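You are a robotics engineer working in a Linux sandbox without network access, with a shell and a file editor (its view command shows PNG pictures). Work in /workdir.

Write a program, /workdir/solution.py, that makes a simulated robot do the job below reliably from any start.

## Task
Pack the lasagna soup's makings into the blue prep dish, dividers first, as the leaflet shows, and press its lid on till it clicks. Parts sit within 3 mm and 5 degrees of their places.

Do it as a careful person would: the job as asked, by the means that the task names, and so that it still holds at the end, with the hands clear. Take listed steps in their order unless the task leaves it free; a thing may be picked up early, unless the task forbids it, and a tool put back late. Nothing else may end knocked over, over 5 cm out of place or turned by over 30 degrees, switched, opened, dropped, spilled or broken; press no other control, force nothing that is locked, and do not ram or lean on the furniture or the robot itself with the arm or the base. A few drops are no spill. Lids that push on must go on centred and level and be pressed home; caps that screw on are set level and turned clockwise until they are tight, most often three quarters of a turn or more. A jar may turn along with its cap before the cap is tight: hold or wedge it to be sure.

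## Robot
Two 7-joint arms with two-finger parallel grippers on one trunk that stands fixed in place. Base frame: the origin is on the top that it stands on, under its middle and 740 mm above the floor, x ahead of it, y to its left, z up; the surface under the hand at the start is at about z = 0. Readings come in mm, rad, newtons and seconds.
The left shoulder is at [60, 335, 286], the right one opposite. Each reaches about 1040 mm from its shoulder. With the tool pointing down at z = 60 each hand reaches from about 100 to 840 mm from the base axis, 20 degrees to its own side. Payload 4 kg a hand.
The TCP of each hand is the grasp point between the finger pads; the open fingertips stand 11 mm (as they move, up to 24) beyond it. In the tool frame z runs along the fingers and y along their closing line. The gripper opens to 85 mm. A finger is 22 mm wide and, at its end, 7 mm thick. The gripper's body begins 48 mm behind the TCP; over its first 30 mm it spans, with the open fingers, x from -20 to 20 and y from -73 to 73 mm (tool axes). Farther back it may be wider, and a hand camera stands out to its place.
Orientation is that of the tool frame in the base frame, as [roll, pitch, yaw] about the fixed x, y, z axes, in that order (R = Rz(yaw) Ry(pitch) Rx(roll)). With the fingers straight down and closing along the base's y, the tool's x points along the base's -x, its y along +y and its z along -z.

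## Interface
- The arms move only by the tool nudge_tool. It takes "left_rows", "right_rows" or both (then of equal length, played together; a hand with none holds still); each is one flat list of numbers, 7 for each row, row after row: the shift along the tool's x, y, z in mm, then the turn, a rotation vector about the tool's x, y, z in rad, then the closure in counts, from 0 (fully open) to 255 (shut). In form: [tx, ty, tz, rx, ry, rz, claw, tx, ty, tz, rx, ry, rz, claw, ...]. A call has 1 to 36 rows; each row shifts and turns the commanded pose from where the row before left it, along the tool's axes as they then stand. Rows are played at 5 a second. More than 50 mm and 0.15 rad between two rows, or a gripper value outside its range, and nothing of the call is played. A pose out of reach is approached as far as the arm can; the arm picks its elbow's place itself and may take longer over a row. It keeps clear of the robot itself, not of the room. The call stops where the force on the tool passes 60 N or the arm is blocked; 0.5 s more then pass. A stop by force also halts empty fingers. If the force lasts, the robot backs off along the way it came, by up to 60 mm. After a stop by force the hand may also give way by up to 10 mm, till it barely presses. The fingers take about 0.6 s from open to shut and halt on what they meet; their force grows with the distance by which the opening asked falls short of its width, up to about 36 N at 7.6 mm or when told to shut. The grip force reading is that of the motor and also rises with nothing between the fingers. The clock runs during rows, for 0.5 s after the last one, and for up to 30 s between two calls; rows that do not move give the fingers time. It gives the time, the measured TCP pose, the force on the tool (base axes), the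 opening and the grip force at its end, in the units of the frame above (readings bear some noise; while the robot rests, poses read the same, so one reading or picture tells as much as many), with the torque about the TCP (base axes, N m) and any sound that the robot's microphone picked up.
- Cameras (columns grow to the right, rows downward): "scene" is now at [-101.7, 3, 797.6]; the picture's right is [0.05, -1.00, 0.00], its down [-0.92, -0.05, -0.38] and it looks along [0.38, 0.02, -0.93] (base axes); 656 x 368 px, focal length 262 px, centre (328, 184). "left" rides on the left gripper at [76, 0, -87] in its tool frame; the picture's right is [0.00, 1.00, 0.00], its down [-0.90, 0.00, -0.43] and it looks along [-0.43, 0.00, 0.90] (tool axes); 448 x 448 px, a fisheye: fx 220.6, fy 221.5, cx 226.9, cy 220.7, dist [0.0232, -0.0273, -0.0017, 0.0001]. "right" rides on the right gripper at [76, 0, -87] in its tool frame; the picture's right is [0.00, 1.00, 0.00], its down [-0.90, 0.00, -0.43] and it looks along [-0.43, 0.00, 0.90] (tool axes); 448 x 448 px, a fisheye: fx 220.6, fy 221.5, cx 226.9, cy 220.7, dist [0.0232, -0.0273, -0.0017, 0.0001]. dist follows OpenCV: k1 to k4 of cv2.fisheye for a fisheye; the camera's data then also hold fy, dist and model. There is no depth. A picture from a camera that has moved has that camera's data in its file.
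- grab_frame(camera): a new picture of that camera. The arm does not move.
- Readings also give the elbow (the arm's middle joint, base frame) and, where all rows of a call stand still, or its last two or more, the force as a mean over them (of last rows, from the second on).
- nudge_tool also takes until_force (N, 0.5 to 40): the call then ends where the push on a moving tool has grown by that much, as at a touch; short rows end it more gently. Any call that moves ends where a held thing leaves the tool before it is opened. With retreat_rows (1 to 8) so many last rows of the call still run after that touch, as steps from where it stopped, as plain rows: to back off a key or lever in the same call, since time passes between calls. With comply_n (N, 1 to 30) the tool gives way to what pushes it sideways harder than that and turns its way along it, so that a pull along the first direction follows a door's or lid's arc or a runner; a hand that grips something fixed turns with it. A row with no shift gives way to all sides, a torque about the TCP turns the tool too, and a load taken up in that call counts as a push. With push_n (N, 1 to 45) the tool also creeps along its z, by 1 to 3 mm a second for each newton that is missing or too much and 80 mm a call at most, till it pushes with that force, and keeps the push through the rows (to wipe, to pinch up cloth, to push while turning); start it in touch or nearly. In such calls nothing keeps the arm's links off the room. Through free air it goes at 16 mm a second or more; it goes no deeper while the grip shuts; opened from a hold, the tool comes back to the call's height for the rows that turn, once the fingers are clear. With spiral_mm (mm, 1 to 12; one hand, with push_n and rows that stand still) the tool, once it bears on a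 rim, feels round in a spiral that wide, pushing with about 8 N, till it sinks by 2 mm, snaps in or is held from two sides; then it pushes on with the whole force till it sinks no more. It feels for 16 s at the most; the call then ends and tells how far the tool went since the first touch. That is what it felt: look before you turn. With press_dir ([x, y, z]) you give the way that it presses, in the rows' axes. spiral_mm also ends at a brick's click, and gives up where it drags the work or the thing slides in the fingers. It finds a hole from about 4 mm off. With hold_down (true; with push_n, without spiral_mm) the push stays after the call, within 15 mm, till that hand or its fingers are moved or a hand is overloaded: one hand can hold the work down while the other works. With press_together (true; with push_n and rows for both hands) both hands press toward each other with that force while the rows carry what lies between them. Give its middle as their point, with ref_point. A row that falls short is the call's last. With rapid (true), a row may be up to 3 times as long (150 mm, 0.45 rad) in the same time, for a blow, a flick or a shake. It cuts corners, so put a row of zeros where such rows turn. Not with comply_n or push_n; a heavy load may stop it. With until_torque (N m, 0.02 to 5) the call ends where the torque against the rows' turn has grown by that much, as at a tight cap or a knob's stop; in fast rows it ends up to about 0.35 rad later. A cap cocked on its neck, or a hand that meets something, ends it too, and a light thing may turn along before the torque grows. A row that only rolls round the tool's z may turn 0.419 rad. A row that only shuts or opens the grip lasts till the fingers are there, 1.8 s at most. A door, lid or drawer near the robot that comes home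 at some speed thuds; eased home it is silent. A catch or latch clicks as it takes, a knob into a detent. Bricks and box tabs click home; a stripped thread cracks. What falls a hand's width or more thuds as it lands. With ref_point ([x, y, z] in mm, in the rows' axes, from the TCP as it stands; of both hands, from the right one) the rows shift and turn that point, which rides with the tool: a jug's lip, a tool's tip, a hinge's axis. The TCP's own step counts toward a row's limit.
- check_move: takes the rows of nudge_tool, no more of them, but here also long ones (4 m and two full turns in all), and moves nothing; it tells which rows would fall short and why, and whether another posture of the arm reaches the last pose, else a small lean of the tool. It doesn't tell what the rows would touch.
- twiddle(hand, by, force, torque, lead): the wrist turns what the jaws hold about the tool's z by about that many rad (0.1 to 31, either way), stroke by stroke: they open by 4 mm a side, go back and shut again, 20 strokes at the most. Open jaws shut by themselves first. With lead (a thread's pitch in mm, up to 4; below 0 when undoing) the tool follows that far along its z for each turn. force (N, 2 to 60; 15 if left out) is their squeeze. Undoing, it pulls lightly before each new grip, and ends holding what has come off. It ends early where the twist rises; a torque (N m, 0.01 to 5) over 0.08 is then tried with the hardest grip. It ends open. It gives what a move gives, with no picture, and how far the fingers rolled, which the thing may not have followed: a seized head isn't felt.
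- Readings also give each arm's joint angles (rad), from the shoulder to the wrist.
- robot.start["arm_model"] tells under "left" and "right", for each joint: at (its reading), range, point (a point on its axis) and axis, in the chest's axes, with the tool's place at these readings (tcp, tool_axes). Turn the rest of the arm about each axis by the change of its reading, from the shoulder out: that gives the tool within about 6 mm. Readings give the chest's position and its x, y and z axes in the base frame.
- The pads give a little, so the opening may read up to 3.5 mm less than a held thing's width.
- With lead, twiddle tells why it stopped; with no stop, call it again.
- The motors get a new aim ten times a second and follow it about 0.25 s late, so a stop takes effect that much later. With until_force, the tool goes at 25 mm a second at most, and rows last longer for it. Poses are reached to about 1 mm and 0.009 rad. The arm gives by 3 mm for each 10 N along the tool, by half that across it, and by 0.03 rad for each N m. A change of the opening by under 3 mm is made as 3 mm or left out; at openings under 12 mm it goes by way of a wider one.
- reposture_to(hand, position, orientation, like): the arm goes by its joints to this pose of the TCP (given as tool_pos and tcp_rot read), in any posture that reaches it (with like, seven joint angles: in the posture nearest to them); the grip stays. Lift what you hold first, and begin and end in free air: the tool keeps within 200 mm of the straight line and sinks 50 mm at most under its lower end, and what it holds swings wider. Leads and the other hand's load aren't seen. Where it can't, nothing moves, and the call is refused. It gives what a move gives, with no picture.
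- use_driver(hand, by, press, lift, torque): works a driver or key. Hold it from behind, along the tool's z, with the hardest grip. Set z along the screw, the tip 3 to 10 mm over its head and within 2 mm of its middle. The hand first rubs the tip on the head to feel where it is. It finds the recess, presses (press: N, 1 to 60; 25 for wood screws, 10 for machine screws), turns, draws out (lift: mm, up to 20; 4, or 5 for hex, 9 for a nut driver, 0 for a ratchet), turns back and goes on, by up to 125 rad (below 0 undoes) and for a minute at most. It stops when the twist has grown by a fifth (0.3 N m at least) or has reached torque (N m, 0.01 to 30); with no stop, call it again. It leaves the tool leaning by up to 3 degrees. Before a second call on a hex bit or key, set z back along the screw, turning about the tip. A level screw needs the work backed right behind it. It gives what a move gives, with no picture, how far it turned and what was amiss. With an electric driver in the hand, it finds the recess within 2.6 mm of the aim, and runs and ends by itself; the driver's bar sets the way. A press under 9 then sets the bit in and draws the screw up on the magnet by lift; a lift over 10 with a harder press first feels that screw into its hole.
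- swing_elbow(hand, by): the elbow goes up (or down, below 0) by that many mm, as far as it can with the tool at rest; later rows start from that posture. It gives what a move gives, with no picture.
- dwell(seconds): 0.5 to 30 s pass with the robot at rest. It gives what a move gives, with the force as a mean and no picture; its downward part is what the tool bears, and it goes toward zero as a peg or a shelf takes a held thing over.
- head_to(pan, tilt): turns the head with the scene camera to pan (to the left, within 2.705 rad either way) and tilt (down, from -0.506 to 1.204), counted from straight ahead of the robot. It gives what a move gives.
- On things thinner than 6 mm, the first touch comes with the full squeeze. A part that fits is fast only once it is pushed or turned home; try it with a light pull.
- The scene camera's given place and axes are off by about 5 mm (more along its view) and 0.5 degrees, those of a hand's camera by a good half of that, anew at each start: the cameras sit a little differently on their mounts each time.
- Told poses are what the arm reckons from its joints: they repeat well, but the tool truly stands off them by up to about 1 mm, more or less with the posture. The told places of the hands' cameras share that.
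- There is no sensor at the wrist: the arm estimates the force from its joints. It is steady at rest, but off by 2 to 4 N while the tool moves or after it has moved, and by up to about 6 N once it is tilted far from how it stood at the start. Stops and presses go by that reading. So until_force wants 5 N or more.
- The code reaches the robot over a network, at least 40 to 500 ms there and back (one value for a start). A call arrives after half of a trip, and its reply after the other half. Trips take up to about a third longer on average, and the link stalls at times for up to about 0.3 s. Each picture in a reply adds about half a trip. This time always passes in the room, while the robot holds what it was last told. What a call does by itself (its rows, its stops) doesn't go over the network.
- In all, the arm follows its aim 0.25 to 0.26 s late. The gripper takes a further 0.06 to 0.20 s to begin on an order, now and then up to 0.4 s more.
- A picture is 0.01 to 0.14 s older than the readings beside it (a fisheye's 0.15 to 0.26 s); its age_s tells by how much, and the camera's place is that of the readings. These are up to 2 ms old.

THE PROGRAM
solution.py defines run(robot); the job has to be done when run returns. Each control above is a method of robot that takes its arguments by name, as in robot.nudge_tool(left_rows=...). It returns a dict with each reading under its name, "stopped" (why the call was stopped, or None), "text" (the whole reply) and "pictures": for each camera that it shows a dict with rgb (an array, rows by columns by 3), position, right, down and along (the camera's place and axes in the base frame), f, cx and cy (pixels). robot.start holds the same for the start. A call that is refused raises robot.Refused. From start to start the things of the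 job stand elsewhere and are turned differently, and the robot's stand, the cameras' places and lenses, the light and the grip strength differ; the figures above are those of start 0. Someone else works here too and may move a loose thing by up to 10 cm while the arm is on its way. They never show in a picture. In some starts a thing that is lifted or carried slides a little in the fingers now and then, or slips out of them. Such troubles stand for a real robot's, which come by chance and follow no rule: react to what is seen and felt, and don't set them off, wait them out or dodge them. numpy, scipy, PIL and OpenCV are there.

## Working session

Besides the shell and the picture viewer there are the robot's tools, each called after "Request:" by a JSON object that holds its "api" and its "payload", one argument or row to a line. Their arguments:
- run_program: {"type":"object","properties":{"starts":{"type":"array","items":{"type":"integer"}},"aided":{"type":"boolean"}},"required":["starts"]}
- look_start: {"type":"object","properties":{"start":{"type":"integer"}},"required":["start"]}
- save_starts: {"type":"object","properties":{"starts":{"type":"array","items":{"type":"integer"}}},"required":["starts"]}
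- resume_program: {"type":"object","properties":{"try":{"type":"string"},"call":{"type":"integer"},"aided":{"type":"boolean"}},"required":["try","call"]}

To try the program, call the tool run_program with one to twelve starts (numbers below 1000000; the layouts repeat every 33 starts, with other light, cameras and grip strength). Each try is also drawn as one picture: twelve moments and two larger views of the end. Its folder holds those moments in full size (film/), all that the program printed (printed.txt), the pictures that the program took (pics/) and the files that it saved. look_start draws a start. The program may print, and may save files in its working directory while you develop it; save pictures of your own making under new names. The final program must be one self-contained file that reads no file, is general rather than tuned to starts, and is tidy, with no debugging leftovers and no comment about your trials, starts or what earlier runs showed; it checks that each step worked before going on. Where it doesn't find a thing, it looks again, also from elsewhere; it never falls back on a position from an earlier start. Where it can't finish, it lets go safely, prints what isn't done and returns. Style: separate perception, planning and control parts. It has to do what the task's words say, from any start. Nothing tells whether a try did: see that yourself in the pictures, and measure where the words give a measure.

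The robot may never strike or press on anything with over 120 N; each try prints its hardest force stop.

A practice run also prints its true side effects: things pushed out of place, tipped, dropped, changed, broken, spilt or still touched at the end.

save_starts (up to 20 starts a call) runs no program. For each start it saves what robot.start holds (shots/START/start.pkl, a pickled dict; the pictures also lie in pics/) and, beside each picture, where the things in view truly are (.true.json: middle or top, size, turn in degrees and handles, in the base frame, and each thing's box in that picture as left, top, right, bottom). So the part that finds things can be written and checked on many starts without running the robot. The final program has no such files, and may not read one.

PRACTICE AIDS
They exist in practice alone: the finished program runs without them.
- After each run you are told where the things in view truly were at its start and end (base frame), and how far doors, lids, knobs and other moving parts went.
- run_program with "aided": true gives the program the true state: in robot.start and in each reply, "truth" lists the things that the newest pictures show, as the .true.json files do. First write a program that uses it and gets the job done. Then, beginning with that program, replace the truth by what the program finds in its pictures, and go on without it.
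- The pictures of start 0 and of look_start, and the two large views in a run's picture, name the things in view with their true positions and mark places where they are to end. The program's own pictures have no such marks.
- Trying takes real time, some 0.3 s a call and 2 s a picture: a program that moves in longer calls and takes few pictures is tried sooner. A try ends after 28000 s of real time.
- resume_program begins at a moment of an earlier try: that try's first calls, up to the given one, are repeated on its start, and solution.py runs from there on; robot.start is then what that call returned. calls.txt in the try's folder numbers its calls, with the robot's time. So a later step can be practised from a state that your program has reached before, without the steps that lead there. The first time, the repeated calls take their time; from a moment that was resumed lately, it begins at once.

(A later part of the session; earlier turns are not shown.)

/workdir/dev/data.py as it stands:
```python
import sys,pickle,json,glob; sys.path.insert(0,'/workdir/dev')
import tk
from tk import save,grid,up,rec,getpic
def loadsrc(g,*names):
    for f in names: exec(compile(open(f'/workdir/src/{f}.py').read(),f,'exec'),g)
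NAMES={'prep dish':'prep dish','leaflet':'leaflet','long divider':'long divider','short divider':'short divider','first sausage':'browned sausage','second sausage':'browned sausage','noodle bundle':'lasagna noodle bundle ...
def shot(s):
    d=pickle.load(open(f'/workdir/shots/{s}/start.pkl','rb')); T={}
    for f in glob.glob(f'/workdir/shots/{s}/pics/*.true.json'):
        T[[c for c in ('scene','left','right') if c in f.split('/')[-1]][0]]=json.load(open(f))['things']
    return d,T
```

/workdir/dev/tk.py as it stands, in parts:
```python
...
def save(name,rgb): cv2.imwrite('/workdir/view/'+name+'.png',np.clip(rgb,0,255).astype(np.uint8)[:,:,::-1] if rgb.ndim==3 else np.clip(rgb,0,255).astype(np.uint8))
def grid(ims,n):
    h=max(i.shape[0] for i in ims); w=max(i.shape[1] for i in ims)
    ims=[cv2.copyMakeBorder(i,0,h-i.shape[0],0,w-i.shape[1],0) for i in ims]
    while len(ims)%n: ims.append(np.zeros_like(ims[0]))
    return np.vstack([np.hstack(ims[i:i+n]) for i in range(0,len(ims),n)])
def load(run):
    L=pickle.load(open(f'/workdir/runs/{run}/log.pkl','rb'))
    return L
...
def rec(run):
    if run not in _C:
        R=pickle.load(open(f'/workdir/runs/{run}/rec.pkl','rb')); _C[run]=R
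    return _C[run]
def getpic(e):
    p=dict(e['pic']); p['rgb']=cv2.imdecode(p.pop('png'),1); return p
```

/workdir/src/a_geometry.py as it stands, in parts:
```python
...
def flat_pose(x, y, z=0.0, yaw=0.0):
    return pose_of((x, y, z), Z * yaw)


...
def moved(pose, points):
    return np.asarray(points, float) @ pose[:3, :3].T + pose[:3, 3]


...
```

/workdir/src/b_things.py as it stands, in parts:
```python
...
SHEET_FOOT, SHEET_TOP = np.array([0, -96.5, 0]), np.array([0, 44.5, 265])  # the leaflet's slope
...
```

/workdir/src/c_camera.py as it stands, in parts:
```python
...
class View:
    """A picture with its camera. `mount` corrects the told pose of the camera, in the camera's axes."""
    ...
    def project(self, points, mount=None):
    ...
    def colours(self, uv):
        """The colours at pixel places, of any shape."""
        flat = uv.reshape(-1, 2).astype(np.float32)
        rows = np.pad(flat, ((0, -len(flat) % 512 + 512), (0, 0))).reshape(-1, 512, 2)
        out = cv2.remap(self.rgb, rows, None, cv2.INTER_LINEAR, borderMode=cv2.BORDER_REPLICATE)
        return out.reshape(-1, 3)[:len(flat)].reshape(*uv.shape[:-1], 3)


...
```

```bash
cd /workdir && cat dev/leaf2.py dev/fcal.py; python3 - <<'E'
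import sys; sys.path.insert(0,'dev')
from tk import *
m=np.load('dev/leafmean.npy'); print(m.shape,m.max())
save('a',m if m.max()>5 else m*200)
E
```

```text
from tk import *
m=np.load('leafmean.npy')
src=np.float32([[175,210],[936,208.5],[946.5,772],[165.5,777]])
# refine on the dark outline
from scipy.ndimage import map_coordinates as mc
g=m.mean(2)
lines=[]
for i in range(4):
    a,b=src[i],src[(i+1)%4]; d=(b-a)/np.linalg.norm(b-a); n=np.array([-d[1],d[0]]); P=[]
    for t in np.linspace(.05,.95,60):
        s=np.arange(-6,6.1,.25); q=a+(b-a)*t+s[:,None]*n
        v=mc(g,[q[:,1],q[:,0]],order=3); P.append(q[np.argmin(v)])
    l=cv2.fitLine(np.float32(P),cv2.DIST_HUBER,0,.01,.01).ravel(); lines.append(np.cross([l[2],l[3],1],[l[2]+l[0],l[3]+l[1],1]))
C=np.float32([(lambda x:x[:2]/x[2])(np.cross(lines[i-1],lines[i])) for i in range(4)]); print(C)
S=6; dst=np.float32([[-114.5,-84.5],[114.5,-84.5],[114.5,84.5],[-114.5,84.5]])*S+[125*S,95*S]
w=cv2.warpPerspective(m,cv2.getPerspectiveTransform(C,np.float32(dst)),(250*S,190*S),flags=cv2.INTER_CUBIC)
R,G,B=w[...,0],w[...,1],w[...,2]
t=R+G+B
for name,mask in dict(warm=(R>B*1.25)&(R>45),white=(t>250)&(B>R*.7),green=(G>R*1.2)&(G>B*1.2)).items():
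    mask=cv2.morphologyEx(mask.astype(np.uint8),cv2.MORPH_CLOSE,np.ones((9,9)))
    n,lab,st,c=cv2.connectedComponentsWithStats(mask)
    for i in range(1,n):
        if st[i,4]>5000: 
            x,y,ww,h=st[i,:4]; print(name,'x %.1f..%.1f  y %.1f..%.1f  c %.1f %.1f'%((x-.5)/S-125,(x+ww-.5)/S-125,95-(y+h-.5)/S,95-(y-.5)/S,(x+ww/2-.5)/S-125,95-(y+h/2-.5)/S))
o=np.clip(w*1.6,0,255).astype(np.uint8).copy()
for x in range(-120,121,10):
    for y in range(-90,91,10): cv2.circle(o,((x+125)*S,(95-y)*S),2 if x and y else 3,(255,255,0),-1)
save('a',o)
import sys,pickle
exec(open('../src/a_geometry.py').read()); exec(open('../src/c_camera.py').read())
from tk import load,pic,save,up,grid
np.set_printoptions(precision=3,suppress=True,linewidth=170)
def dark(c): return -np.log(c.mean(-1)+8)
def tip(g): return 11+np.sqrt(57.5**2-(37-(85-g)/2)**2)-44
class F:
    def __init__(s,g=85.1):
        h=g/2; t=tip(g); s.lines=[]
        for sg in (1,-1):
            for a,b in (((11,h+1.2,t-34),(11,h+1.2,t-3)),((11,h+7.5,t-12),(11,h+7.5,t-34)),((9,h,t),(-8,h,t)),((-11,h,t-4),(-11,h,t-33)),((11,h+6.5,t-37.5),(11,h+2.5,t-37.5))):
                a=np.array(a)*[1,sg,1]; b=np.array(b)*[1,sg,1]
                s.lines.append((a,b) if sg>0 else (b,a))
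        P=[resample(np.array(l),1.0,False) for l in s.lines]
        s.pts=np.vstack([p[0] for p in P]); s.d=np.vstack([p[1] for p in P]); s.id=np.concatenate([[i]*len(p[0]) for i,p in enumerate(P)])
    def edges(s,view,pose,reach,blockers):
        return find_edges(view,pose,s.pts,s.d,dark,0.12,reach),1.
mount0=np.eye(4); a=0.445; mount0[:3,:3]=np.column_stack([[0,1,0],[-np.cos(a),0,-np.sin(a)],[-np.sin(a),0,np.cos(a)]]); mount0[:3,3]=[76.4,0,-87.5]
f0=F()
def cal(p):
    v=View('x',p); v.told=mount0
    f=fit_outlines([(v,f0,lambda p:(np.eye(4),pose_of(p[:3],p[3:])),())],np.zeros(6),[2,2,2,.003,.003,.003],(14,10,6,3,2,2))
    return v,f
if __name__=='__main__':
    out=[];A=[];RES=[]
    for s in range(33):
        d=pickle.load(open(f'../shots/{s}/start.pkl','rb'))
        for h in ('left','right'):
            v,f=cal(d['pictures'][h]); A.append([*f.params,f.support[0]])
            v.mount=pose_of(f.params[:3],f.params[3:]); e,_=f0.edges(v,np.eye(4),2,())
            m=((v.project(e.points)-e.found)*e.normals).sum(1); m[e.weights==0]=np.nan; RES.append(m)
            if s<2:
                im=up(255*(v.rgb/255)**.6,8).clip(0,255).astype(np.uint8).copy()
                for a,b,w in zip(v.project(e.points),e.found,e.weights):
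                    cv2.circle(im,tuple(np.int32((a+.5)*8-.5)),2,(255,0,0),-1)
                    if w>0: cv2.circle(im,tuple(np.int32((b+.5)*8-.5)),2,(0,255,0),-1)
                out.append(im[240*8:335*8,105*8:165*8])
    A=np.array(A); print(A[:10]); print(A[::2].mean(0),A[1::2].mean(0),A.std(0),f.spread); RES=np.array(RES)
    for i in range(10): print(i,np.nanmedian(RES[:,f0.id==i],0).round(1))
    save('a',grid(out,4))
    L=load('006_start0')
    for n,r in L[:16]: v,f=cal(pic(r)); print(n,f.params,f.support)
    print(pickle.load(open('cal006.pkl','rb')))
(961, 1201, 3) 185.83333
```

View /workdir/view/a.png

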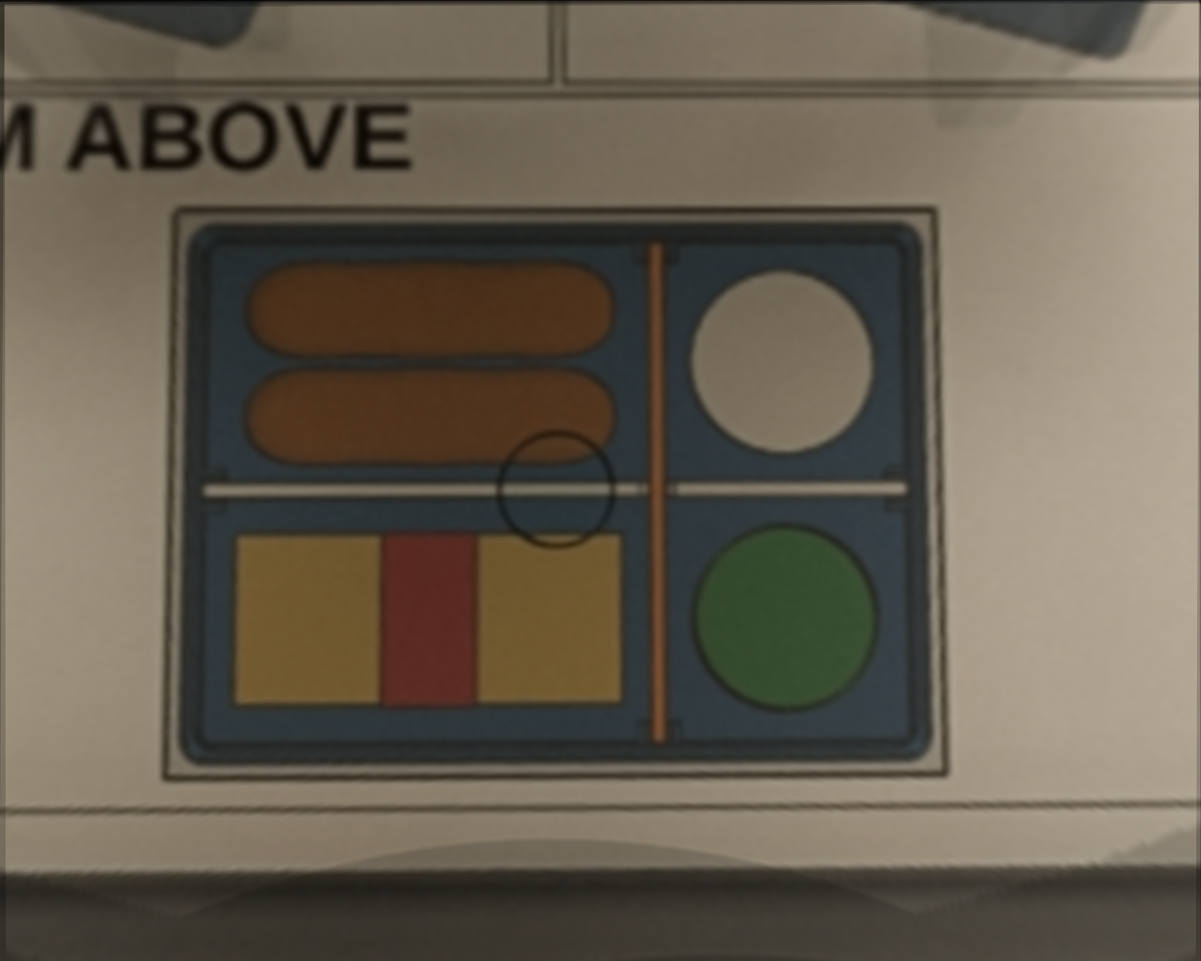

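```bash
cd /workdir/dev && cat > t1.py <<'E'
from data import *
loadsrc(globals(),'a_geometry','b_things','c_camera')
ims=[]
for r in ['018_start0','018_start8']+[f'024_start{s}' for s in range(100,106)]:
    R=rec(r)
    for e in R['pics'][:2]:
        t=[t for q in R['pics'][:3] for t in q['truth'] if t['name']=='leaflet']
        if not t: continue
        t=t[0]; P=flat_pose(*t['centre'][:2],0,np.radians(t['yaw'])); v=View('s',getpic(e))
        S,U=np.meshgrid(np.linspace(1.1,-.1,360),np.arange(-250,250)); S,U=S.T,U.T
        pts=moved(P,SHEET_FOOT+S[...,None]*(SHEET_TOP-SHEET_FOOT)+U[...,None]*X)
        if e['camera']=='scene': ims.append(v.colours(v.project(pts)))
im=np.clip(grid(ims[:6],3)*1.3,0,255).astype(np.uint8).copy()
for u in range(-200,201,50):
    for s in np.arange(0,1.01,.1): cv2.circle(im,(u+250,int((1.1-s)*300)),2,(255,0,0),-1)
save('a',im)
E
python3 t1.py
```

```text
(no output)
```

View /workdir/view/a.png

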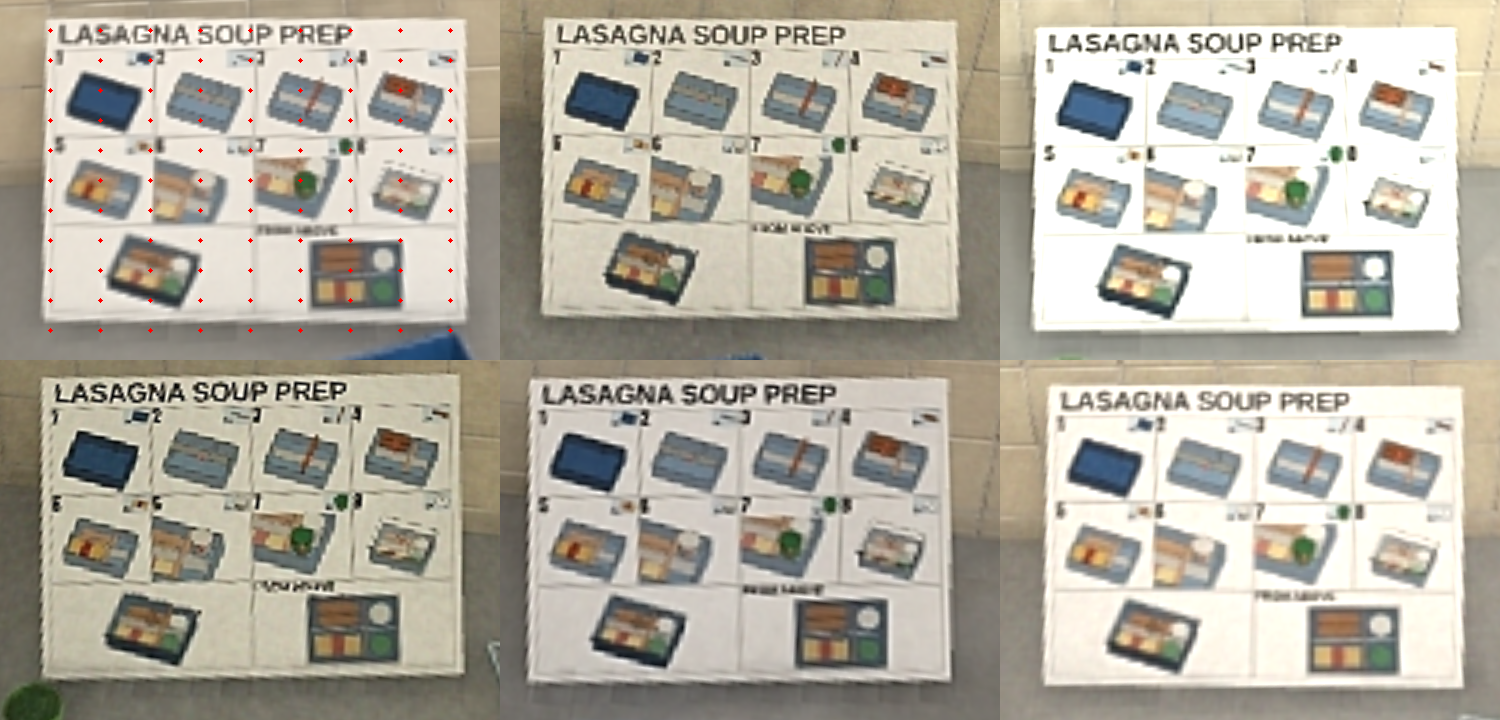

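```bash
cd /workdir; ls; ls src dev; wc -l src/*; cat src/a_geometry* src/b_things* src/c_camera*
```

```text
dev
pics
runs
shots
solution.py
src
start0
view
dev:
cal006.pkl
col.py
data.py
dishcal.py
dropstat.py
explore_base.py
fcal.py
fing.py
lay.py
leaf.py
leaf2.py
leafmean.npy
mk.sh
mks.sh
plantest.py
pre.py
rec.py
stub.py
t1.py
tk.py
trace.py
x1.py
x2.py
x3.py
x4.py
x5.py
x6.py
x7.py
x8.py
x9.py
xlib.py

src:
a_geometry.py
b_things.py
c_camera.py
e_arm.py
f_plan.py
g_control.py
h_job.py
  141 src/a_geometry.py
   78 src/b_things.py
  155 src/c_camera.py
  102 src/e_arm.py
  194 src/f_plan.py
  105 src/g_control.py
  328 src/h_job.py
 1103 total
"""Pack the lasagna soup's makings into the blue prep dish and press its lid on.

Parts of this file: geometry, the things of the job, perception, planning, control, the job.
Lengths are in mm and angles in rad. A pose is a 4 x 4 matrix, in the base frame unless told otherwise.
"""
import itertools
from dataclasses import dataclass, field

import cv2
import numpy as np
from scipy import ndimage
from scipy.spatial import ConvexHull
from scipy.spatial.transform import Rotation

# ======================================================================================================
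# Geometry
# ======================================================================================================

X, Y, Z = np.eye(3)


def unit(v):
    return v / np.maximum(np.linalg.norm(v, axis=-1, keepdims=True), 1e-12)


def wrap(angle, period=2 * np.pi):
    return (angle + period / 2) % period - period / 2


def rotation(rotvec):
    return cv2.Rodrigues(np.array(rotvec, float))[0]


def rotvec_of(matrix):
    return Rotation.from_matrix(matrix[:3, :3]).as_rotvec()


def pose_of(position=(0, 0, 0), rotvec=(0, 0, 0)):
    pose = np.eye(4)
    pose[:3, :3], pose[:3, 3] = rotation(rotvec), position
    return pose


def flat_pose(x, y, z=0.0, yaw=0.0):
    return pose_of((x, y, z), Z * yaw)


def inverse(pose):
    out = np.eye(4)
    out[:3, :3] = pose[:3, :3].T
    out[:3, 3] = -out[:3, :3] @ pose[:3, 3]
    return out


def moved(pose, points):
    return np.asarray(points, float) @ pose[:3, :3].T + pose[:3, 3]


def shifted(pose, shift):
    out = pose.copy()
    out[:3, 3] += shift
    return out


def at_height(pose, z):
    return shifted(pose, Z * (z - pose[2, 3]))


def yaw_of(pose):
    return np.arctan2(-pose[0, 1], pose[1, 1])


def apart(a, b):
    """Distance and angle between two poses."""
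    return np.linalg.norm(a[:3, 3] - b[:3, 3]), np.linalg.norm(rotvec_of(a[:3, :3].T @ b[:3, :3]))


def box_points(xs, ys, zs):
    return np.array(list(itertools.product(xs, ys, zs)), float)


def ring_points(half_x, half_y, radius, z, per_corner=6):
    """A rounded rectangle, counter-clockwise from above; a circle where the radius is the half size."""
    out = []
    for k, (sx, sy) in enumerate(((1, 1), (-1, 1), (-1, -1), (1, -1))):
        for a in (k + (np.arange(per_corner) + 0.5) / per_corner) * np.pi / 2:
            reach = radius / np.cos(np.pi / 4 / per_corner)
            out.append((sx * (half_x - radius) + reach * np.cos(a), sy * (half_y - radius) + reach * np.sin(a), z))
    return np.array(out)


def segment_gaps(a0, a1, b0, b1):
    """Shortest distances between segments a and b; the arguments broadcast."""
    da, db, w = a1 - a0, b1 - b0, a0 - b0
    aa, bb, ab = (da * da).sum(-1) + 1e-9, (db * db).sum(-1) + 1e-9, (da * db).sum(-1)
    aw, bw = (da * w).sum(-1), (db * w).sum(-1)
    s = np.clip((ab * bw - bb * aw) / np.maximum(aa * bb - ab * ab, 1e-6), 0, 1)
    t = np.clip((ab * s + bw) / bb, 0, 1)
    s = np.clip((ab * t - aw) / aa, 0, 1)
    return np.linalg.norm(w + s[..., None] * da - t[..., None] * db, axis=-1)


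class Solid:
    """A convex body, given by points."""

    def __init__(self, points, planes=None):
        self.points = np.asarray(points, float)
        if planes is None:
            planes = np.unique(np.round(ConvexHull(self.points).equations, 5), axis=0)
        self.planes = planes

    def at(self, pose):
        return Solid(moved(pose, self.points), self.planes @ inverse(pose))

    def gaps(self, points):
        """How far points lie outside (never more than the true distance); below 0 inside."""
        return (points @ self.planes[:, :3].T + self.planes[:, 3]).max(-1)

    def hides(self, eye, points, margin):
        """Whether the body, grown by margin, lies between the eye and each point."""
        start = self.planes[:, :3] @ eye + self.planes[:, 3] - margin
        slope = (points - eye) @ self.planes[:, :3].T
        with np.errstate(divide="ignore", invalid="ignore"):
            t = -start / slope
        enter = np.where(slope < 0, t, 0).max(-1)
        leave = np.where(slope >= 0, t, 1).min(-1)
        return np.maximum(enter, 0) < np.minimum(leave, 1)


class Rod:
    """A segment with a radius."""

    def __init__(self, a, b, radius):
        self.a, self.b, self.radius = np.asarray(a, float), np.asarray(b, float), radius

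    def gaps(self, points):
        return segment_gaps(points, points, self.a, self.b) - self.radius

    def hides(self, eye, points, margin):
        return segment_gaps(eye, points, self.a, self.b) < self.radius + margin


# ======================================================================================================
# The things of the job
# ======================================================================================================

FLOOR, DIVIDER_TOP, RIM = 6.0, 54.0, 58.0  # heights in the dish
CROSSING = 30.0  # where the dividers cross, along the dish from its middle
SKIRT, LID_TOP, KNOB = 8.0, 11.0, 34.0  # the lid's inner depth, the height of its plate, its knob's width
SHEET_FOOT, SHEET_TOP = np.array([0, -96.5, 0]), np.array([0, 44.5, 265])  # the leaflet's slope
FULL_TURN, HALF_TURN, ROUND = 2 * np.pi, np.pi, 0.0


def block(length, width, height, x=0.0, y=0.0, z=0.0):
    return Solid(box_points((x - length / 2, x + length / 2), (y - width / 2, y + width / 2), (z, z + height)))


def frustum(foot_radius, top_radius, low, high):
    return Solid(np.vstack([ring_points(r, r, r, z, 4) for r, z in ((foot_radius, low), (top_radius, high))]))


@dataclass(eq=False)
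class Thing:
    """A thing's frame lies under its middle, with x along it. The dish's x points to its small compartments."""
    name: str
    shape: str
    size: tuple
    period: float  # it looks the same after this turn
    place: np.ndarray = None  # its pose in the dish, as the leaflet shows it
    solids: list = None
    rest: float = 0.0  # the height of its underside where it waits
    pose: np.ndarray = None  # where it was last seen
    packed: bool = False

    def __post_init__(self):
        self.solids = self.solids or [block(*self.size)]

    def bodies(self, pose=None):
        return [solid.at(self.pose if pose is None else pose) for solid in self.solids]

    def nearest_alike(self, pose, to):
        """Of the poses that look like `pose`, the one that is turned most like `to`."""
        turn = yaw_of(inverse(pose) @ to)
        return pose @ flat_pose(0, 0, 0, turn - wrap(turn, self.period) if self.period else turn)


class Kit:
    """All things of the job; `parts` go into the dish in this order."""

    def __init__(self):
        walls = [block(220, 5, RIM, y=y) for y in (-77.5, 77.5)] + [block(5, 160, RIM, x=x) for x in (-107.5, 107.5)]
        stand = np.array([end + X * x for end in (SHEET_FOOT, SHEET_TOP, -SHEET_FOOT) for x in (-210, 210)])
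        tub = [frustum(23, 27.5, 0, 42)]
        self.dish = Thing("prep dish", "dish", (220, 160, RIM), FULL_TURN, solids=walls)
        self.leaflet = Thing("leaflet", "leaflet", (420, 193, 265), FULL_TURN, solids=[Solid(stand)])
        self.parts = [
            Thing("long divider", "long", (209, 4, 48), FULL_TURN, flat_pose(0, 0, FLOOR), rest=6),
            Thing("short divider", "short", (149, 4, 48), HALF_TURN, flat_pose(CROSSING, 0, FLOOR, np.pi / 2), rest=6),
            Thing("first sausage", "sausage", (109, 29, 28), HALF_TURN, flat_pose(-38, 54, FLOOR), rest=5),
            Thing("second sausage", "sausage", (109, 29, 28), HALF_TURN, flat_pose(-38, 22, FLOOR), rest=5),
            Thing("noodle bundle", "noodles", (114, 50, 26), HALF_TURN, flat_pose(-38, -38, FLOOR)),
            Thing("onion tub", "onion", (55, 55, 42), ROUND, flat_pose(68, 38, FLOOR, -np.pi / 4), tub),
            Thing("spinach tub", "spinach", (55, 55, 42), ROUND, flat_pose(68, -38, FLOOR, np.pi / 4), tub)]
        self.lid = Thing("lid", "lid", (229, 169, 33), HALF_TURN, flat_pose(0, 0, RIM - SKIRT),
                         [block(229, 169, LID_TOP), frustum(KNOB / 2, KNOB / 2, LID_TOP, 33)])
        self.things = [self.dish, self.leaflet, *self.parts, self.lid]

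    def known(self, but=()):
        return [thing for thing in self.things if thing.pose is not None and thing not in but]

    def goal(self, part):
        return self.dish.pose @ part.place

    def shift_dish(self, pose):
        """Note the dish's new pose; what is packed goes along."""
        for part in self.things:
            if part.packed:
                part.pose = pose @ inverse(self.dish.pose) @ part.pose
        self.dish.pose = pose

# ======================================================================================================
# Perception: pictures, and fitting outlines to them
# ======================================================================================================

FISHEYE_FIELD = 1.02


class View:
    """A picture with its camera. `mount` corrects the told pose of the camera, in the camera's axes."""

    def __init__(self, camera, picture, hand=None, blockers=()):
        self.camera, self.hand, self.blockers = camera, hand, list(blockers)
        self.rgb = np.asarray(picture["rgb"], np.float32)
        self.focal = np.array([picture["f"], picture.get("fy", picture["f"])], float)
        self.centre = np.array([picture["cx"], picture["cy"]], float)
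        self.dist = np.array(picture["dist"], float) if picture.get("model") == "fisheye" else None
        axes = np.column_stack([picture[k] for k in ("right", "down", "along")])
        self.told = pose_of(picture["position"], rotvec_of(axes))
        self.mount = np.eye(4)

    @property
    def pose(self):
        return self.told @ self.mount

    @property
    def eye(self):
        return self.pose[:3, 3]

    def project(self, points, mount=None):
        local = moved(inverse(self.told @ (self.mount if mount is None else mount)), points)
        if self.dist is None:
            return self.centre + self.focal * local[..., :2] / np.maximum(local[..., 2:], 1.0)
        off = np.maximum(np.linalg.norm(local[..., :2], axis=-1, keepdims=True), 1e-9)
        angle = np.minimum(np.arctan2(off, local[..., 2:]), 1.5)
        bent = angle * np.polyval([*self.dist[::-1], 1.0], angle ** 2)
        return self.centre + self.focal * local[..., :2] * bent / off

    def sees(self, points, margin=2.0, blockers=()):
        """Which of the points lie in the picture with nothing known in front of them."""
        uv = self.project(points)
        size = np.array(self.rgb.shape[1::-1])
        seen = ((uv > 4) & (uv < size - 5)).all(-1) & ((points - self.eye) @ self.pose[:3, 2] > 5)
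        if self.dist is not None:
            seen &= np.linalg.norm((uv - self.centre) / self.focal, axis=-1) < FISHEYE_FIELD
        for body in (*self.blockers, *blockers):
            seen[seen] = ~body.hides(self.eye, points[seen], margin)
        return seen

    def colours(self, uv):
        """The colours at pixel places, of any shape."""
        flat = uv.reshape(-1, 2).astype(np.float32)
        rows = np.pad(flat, ((0, -len(flat) % 512 + 512), (0, 0))).reshape(-1, 512, 2)
        out = cv2.remap(self.rgb, rows, None, cv2.INTER_LINEAR, borderMode=cv2.BORDER_REPLICATE)
        return out.reshape(-1, 3)[:len(flat)].reshape(*uv.shape[:-1], 3)


def resample(loop, spacing, closed=True):
    """Evenly spaced points along a polyline, and its direction at each."""
    nodes = np.vstack([loop, loop[:1]]) if closed else np.asarray(loop, float)
    steps = np.diff(nodes, axis=0)
    ends = np.concatenate([[0], np.cumsum(np.linalg.norm(steps, axis=1))])
    count = max(int(ends[-1] / spacing), 2)
    s = (np.arange(count) + 0.5) * ends[-1] / count
    k = np.clip(np.searchsorted(ends, s) - 1, 0, len(steps) - 1)
    return nodes[k] + unit(steps[k]) * (s - ends[k])[:, None], unit(steps[k])


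def silhouette(points, eye):
    """The outline of a convex body for an eye above it, counter-clockwise."""
    rel = points - eye
    flat = rel[:, :2] / np.maximum(-rel[:, 2:], 1.0)
    return points[ConvexHull(flat).vertices]


@dataclass
class Edges:
    """Points of a model's outline (in its own frame) and where a picture shows them."""
    points: np.ndarray
    found: np.ndarray
    normals: np.ndarray
    weights: np.ndarray


def find_edges(view, pose, points, directions, cue, least, reach):
    """Search across an outline, by `reach` pixels, for where the cue falls by at least `least` on the way out."""
    uv = view.project(moved(pose, points))
    along = unit(view.project(moved(pose, points + 0.5 * directions)) - uv)
    normals = np.column_stack([-along[:, 1], along[:, 0]])
    step = 0.5
    offsets = np.arange(-reach - 4, reach + 4.01, step)
    grid = uv[:, None, None] + offsets[:, None, None] * normals[:, None, None] \
        + np.array([-1.0, 0.0, 1.0])[:, None] * along[:, None, None]
    profile = view.colours(grid).mean(2)
    fall = -ndimage.gaussian_filter1d(cue(profile), 1.0 / step, axis=1, order=1) * 2.5 / step
    inner = np.abs(offsets) <= reach
    merit = np.minimum(fall, 3 * least + 0.3 * fall) * inner * (1 - 0.35 * (offsets / (reach + 1)) ** 2)
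    rows, k = np.arange(len(uv)), np.clip(merit.argmax(1), 8, len(offsets) - 9)
    strength = fall[rows, k]

    contrast = unit(profile[rows, k - 4] - profile[rows, k + 4])
    slope = -ndimage.gaussian_filter1d((profile * contrast[:, None]).sum(-1), 0.7 / step, axis=1, order=1)
    window = k[:, None] + np.arange(-3, 4)
    k = window[rows, slope[rows[:, None], window].argmax(1)]
    before, peak, after = slope[rows, k - 1], slope[rows, k], slope[rows, k + 1]
    fine = np.clip(0.5 * (before - after) / np.minimum(before - 2 * peak + after, -1e-6), -1, 1)
    weights = np.clip(strength / least - 0.5, 0, 1) * (strength > least)
    return Edges(points, uv + (offsets[k] + fine * step)[:, None] * normals, normals, weights)


@dataclass
class Fit:
    """What fitting gave: the parameters, their standard deviations and, for each sighting, how well it agrees."""
    params: np.ndarray
    spread: np.ndarray
    support: list = field(default_factory=list)
    seen: list = field(default_factory=list)


def fit_outlines(sightings, start, prior, reaches=(8, 5, 3, 2), centre=None):
    """Adjust parameters till the models' outlines lie on the pictures' edges.

    A sighting is (view, thing, place, blockers); place(params) gives the thing's pose and the camera's mount.
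    `prior` holds how far each parameter may be expected to lie from `centre` (or from `start`).
    """
    params, prior = np.array(start, float), np.array(prior, float)
    centre = params.copy() if centre is None else np.array(centre, float)
    normal = np.diag(prior ** -2.0)

    def misses(p, found):
        out = []
        for (view, _, place, _), edges in zip(sightings, found):
            pose, mount = place(p)
            out.append(((view.project(moved(pose, edges.points), mount) - edges.found) * edges.normals).sum(1))
        return out

    for reach in reaches:
        found, seen = [], []
        for view, thing, place, blockers in sightings:
            pose, view.mount = place(params)
            edges, share = thing.edges(view, pose, reach, blockers)
            found.append(edges)
            seen.append(share)
        weights = np.concatenate([e.weights for e in found])
        for scale in (reach, reach / 2, reach / 4, reach / 4):
            miss = np.concatenate(misses(params, found))
            jac = np.column_stack([(np.concatenate(misses(params + d, found)) - miss) / d.sum()
                                   for d in np.diag(prior * 1e-3)])
            w = weights / (1 + (miss / scale) ** 2) ** 2
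            normal = jac.T @ (w[:, None] * jac) + np.diag(prior ** -2.0)
            params -= np.linalg.solve(normal, jac.T @ (w * miss) + (params - centre) / prior ** 2)
    support = [float(((np.abs(m) < 1.0) & (e.weights > 0)).sum() / max(len(m), 1))
               for m, e in zip(misses(params, found), found)]
    return Fit(params, np.sqrt(np.diag(np.linalg.inv(normal))), support, seen)
```

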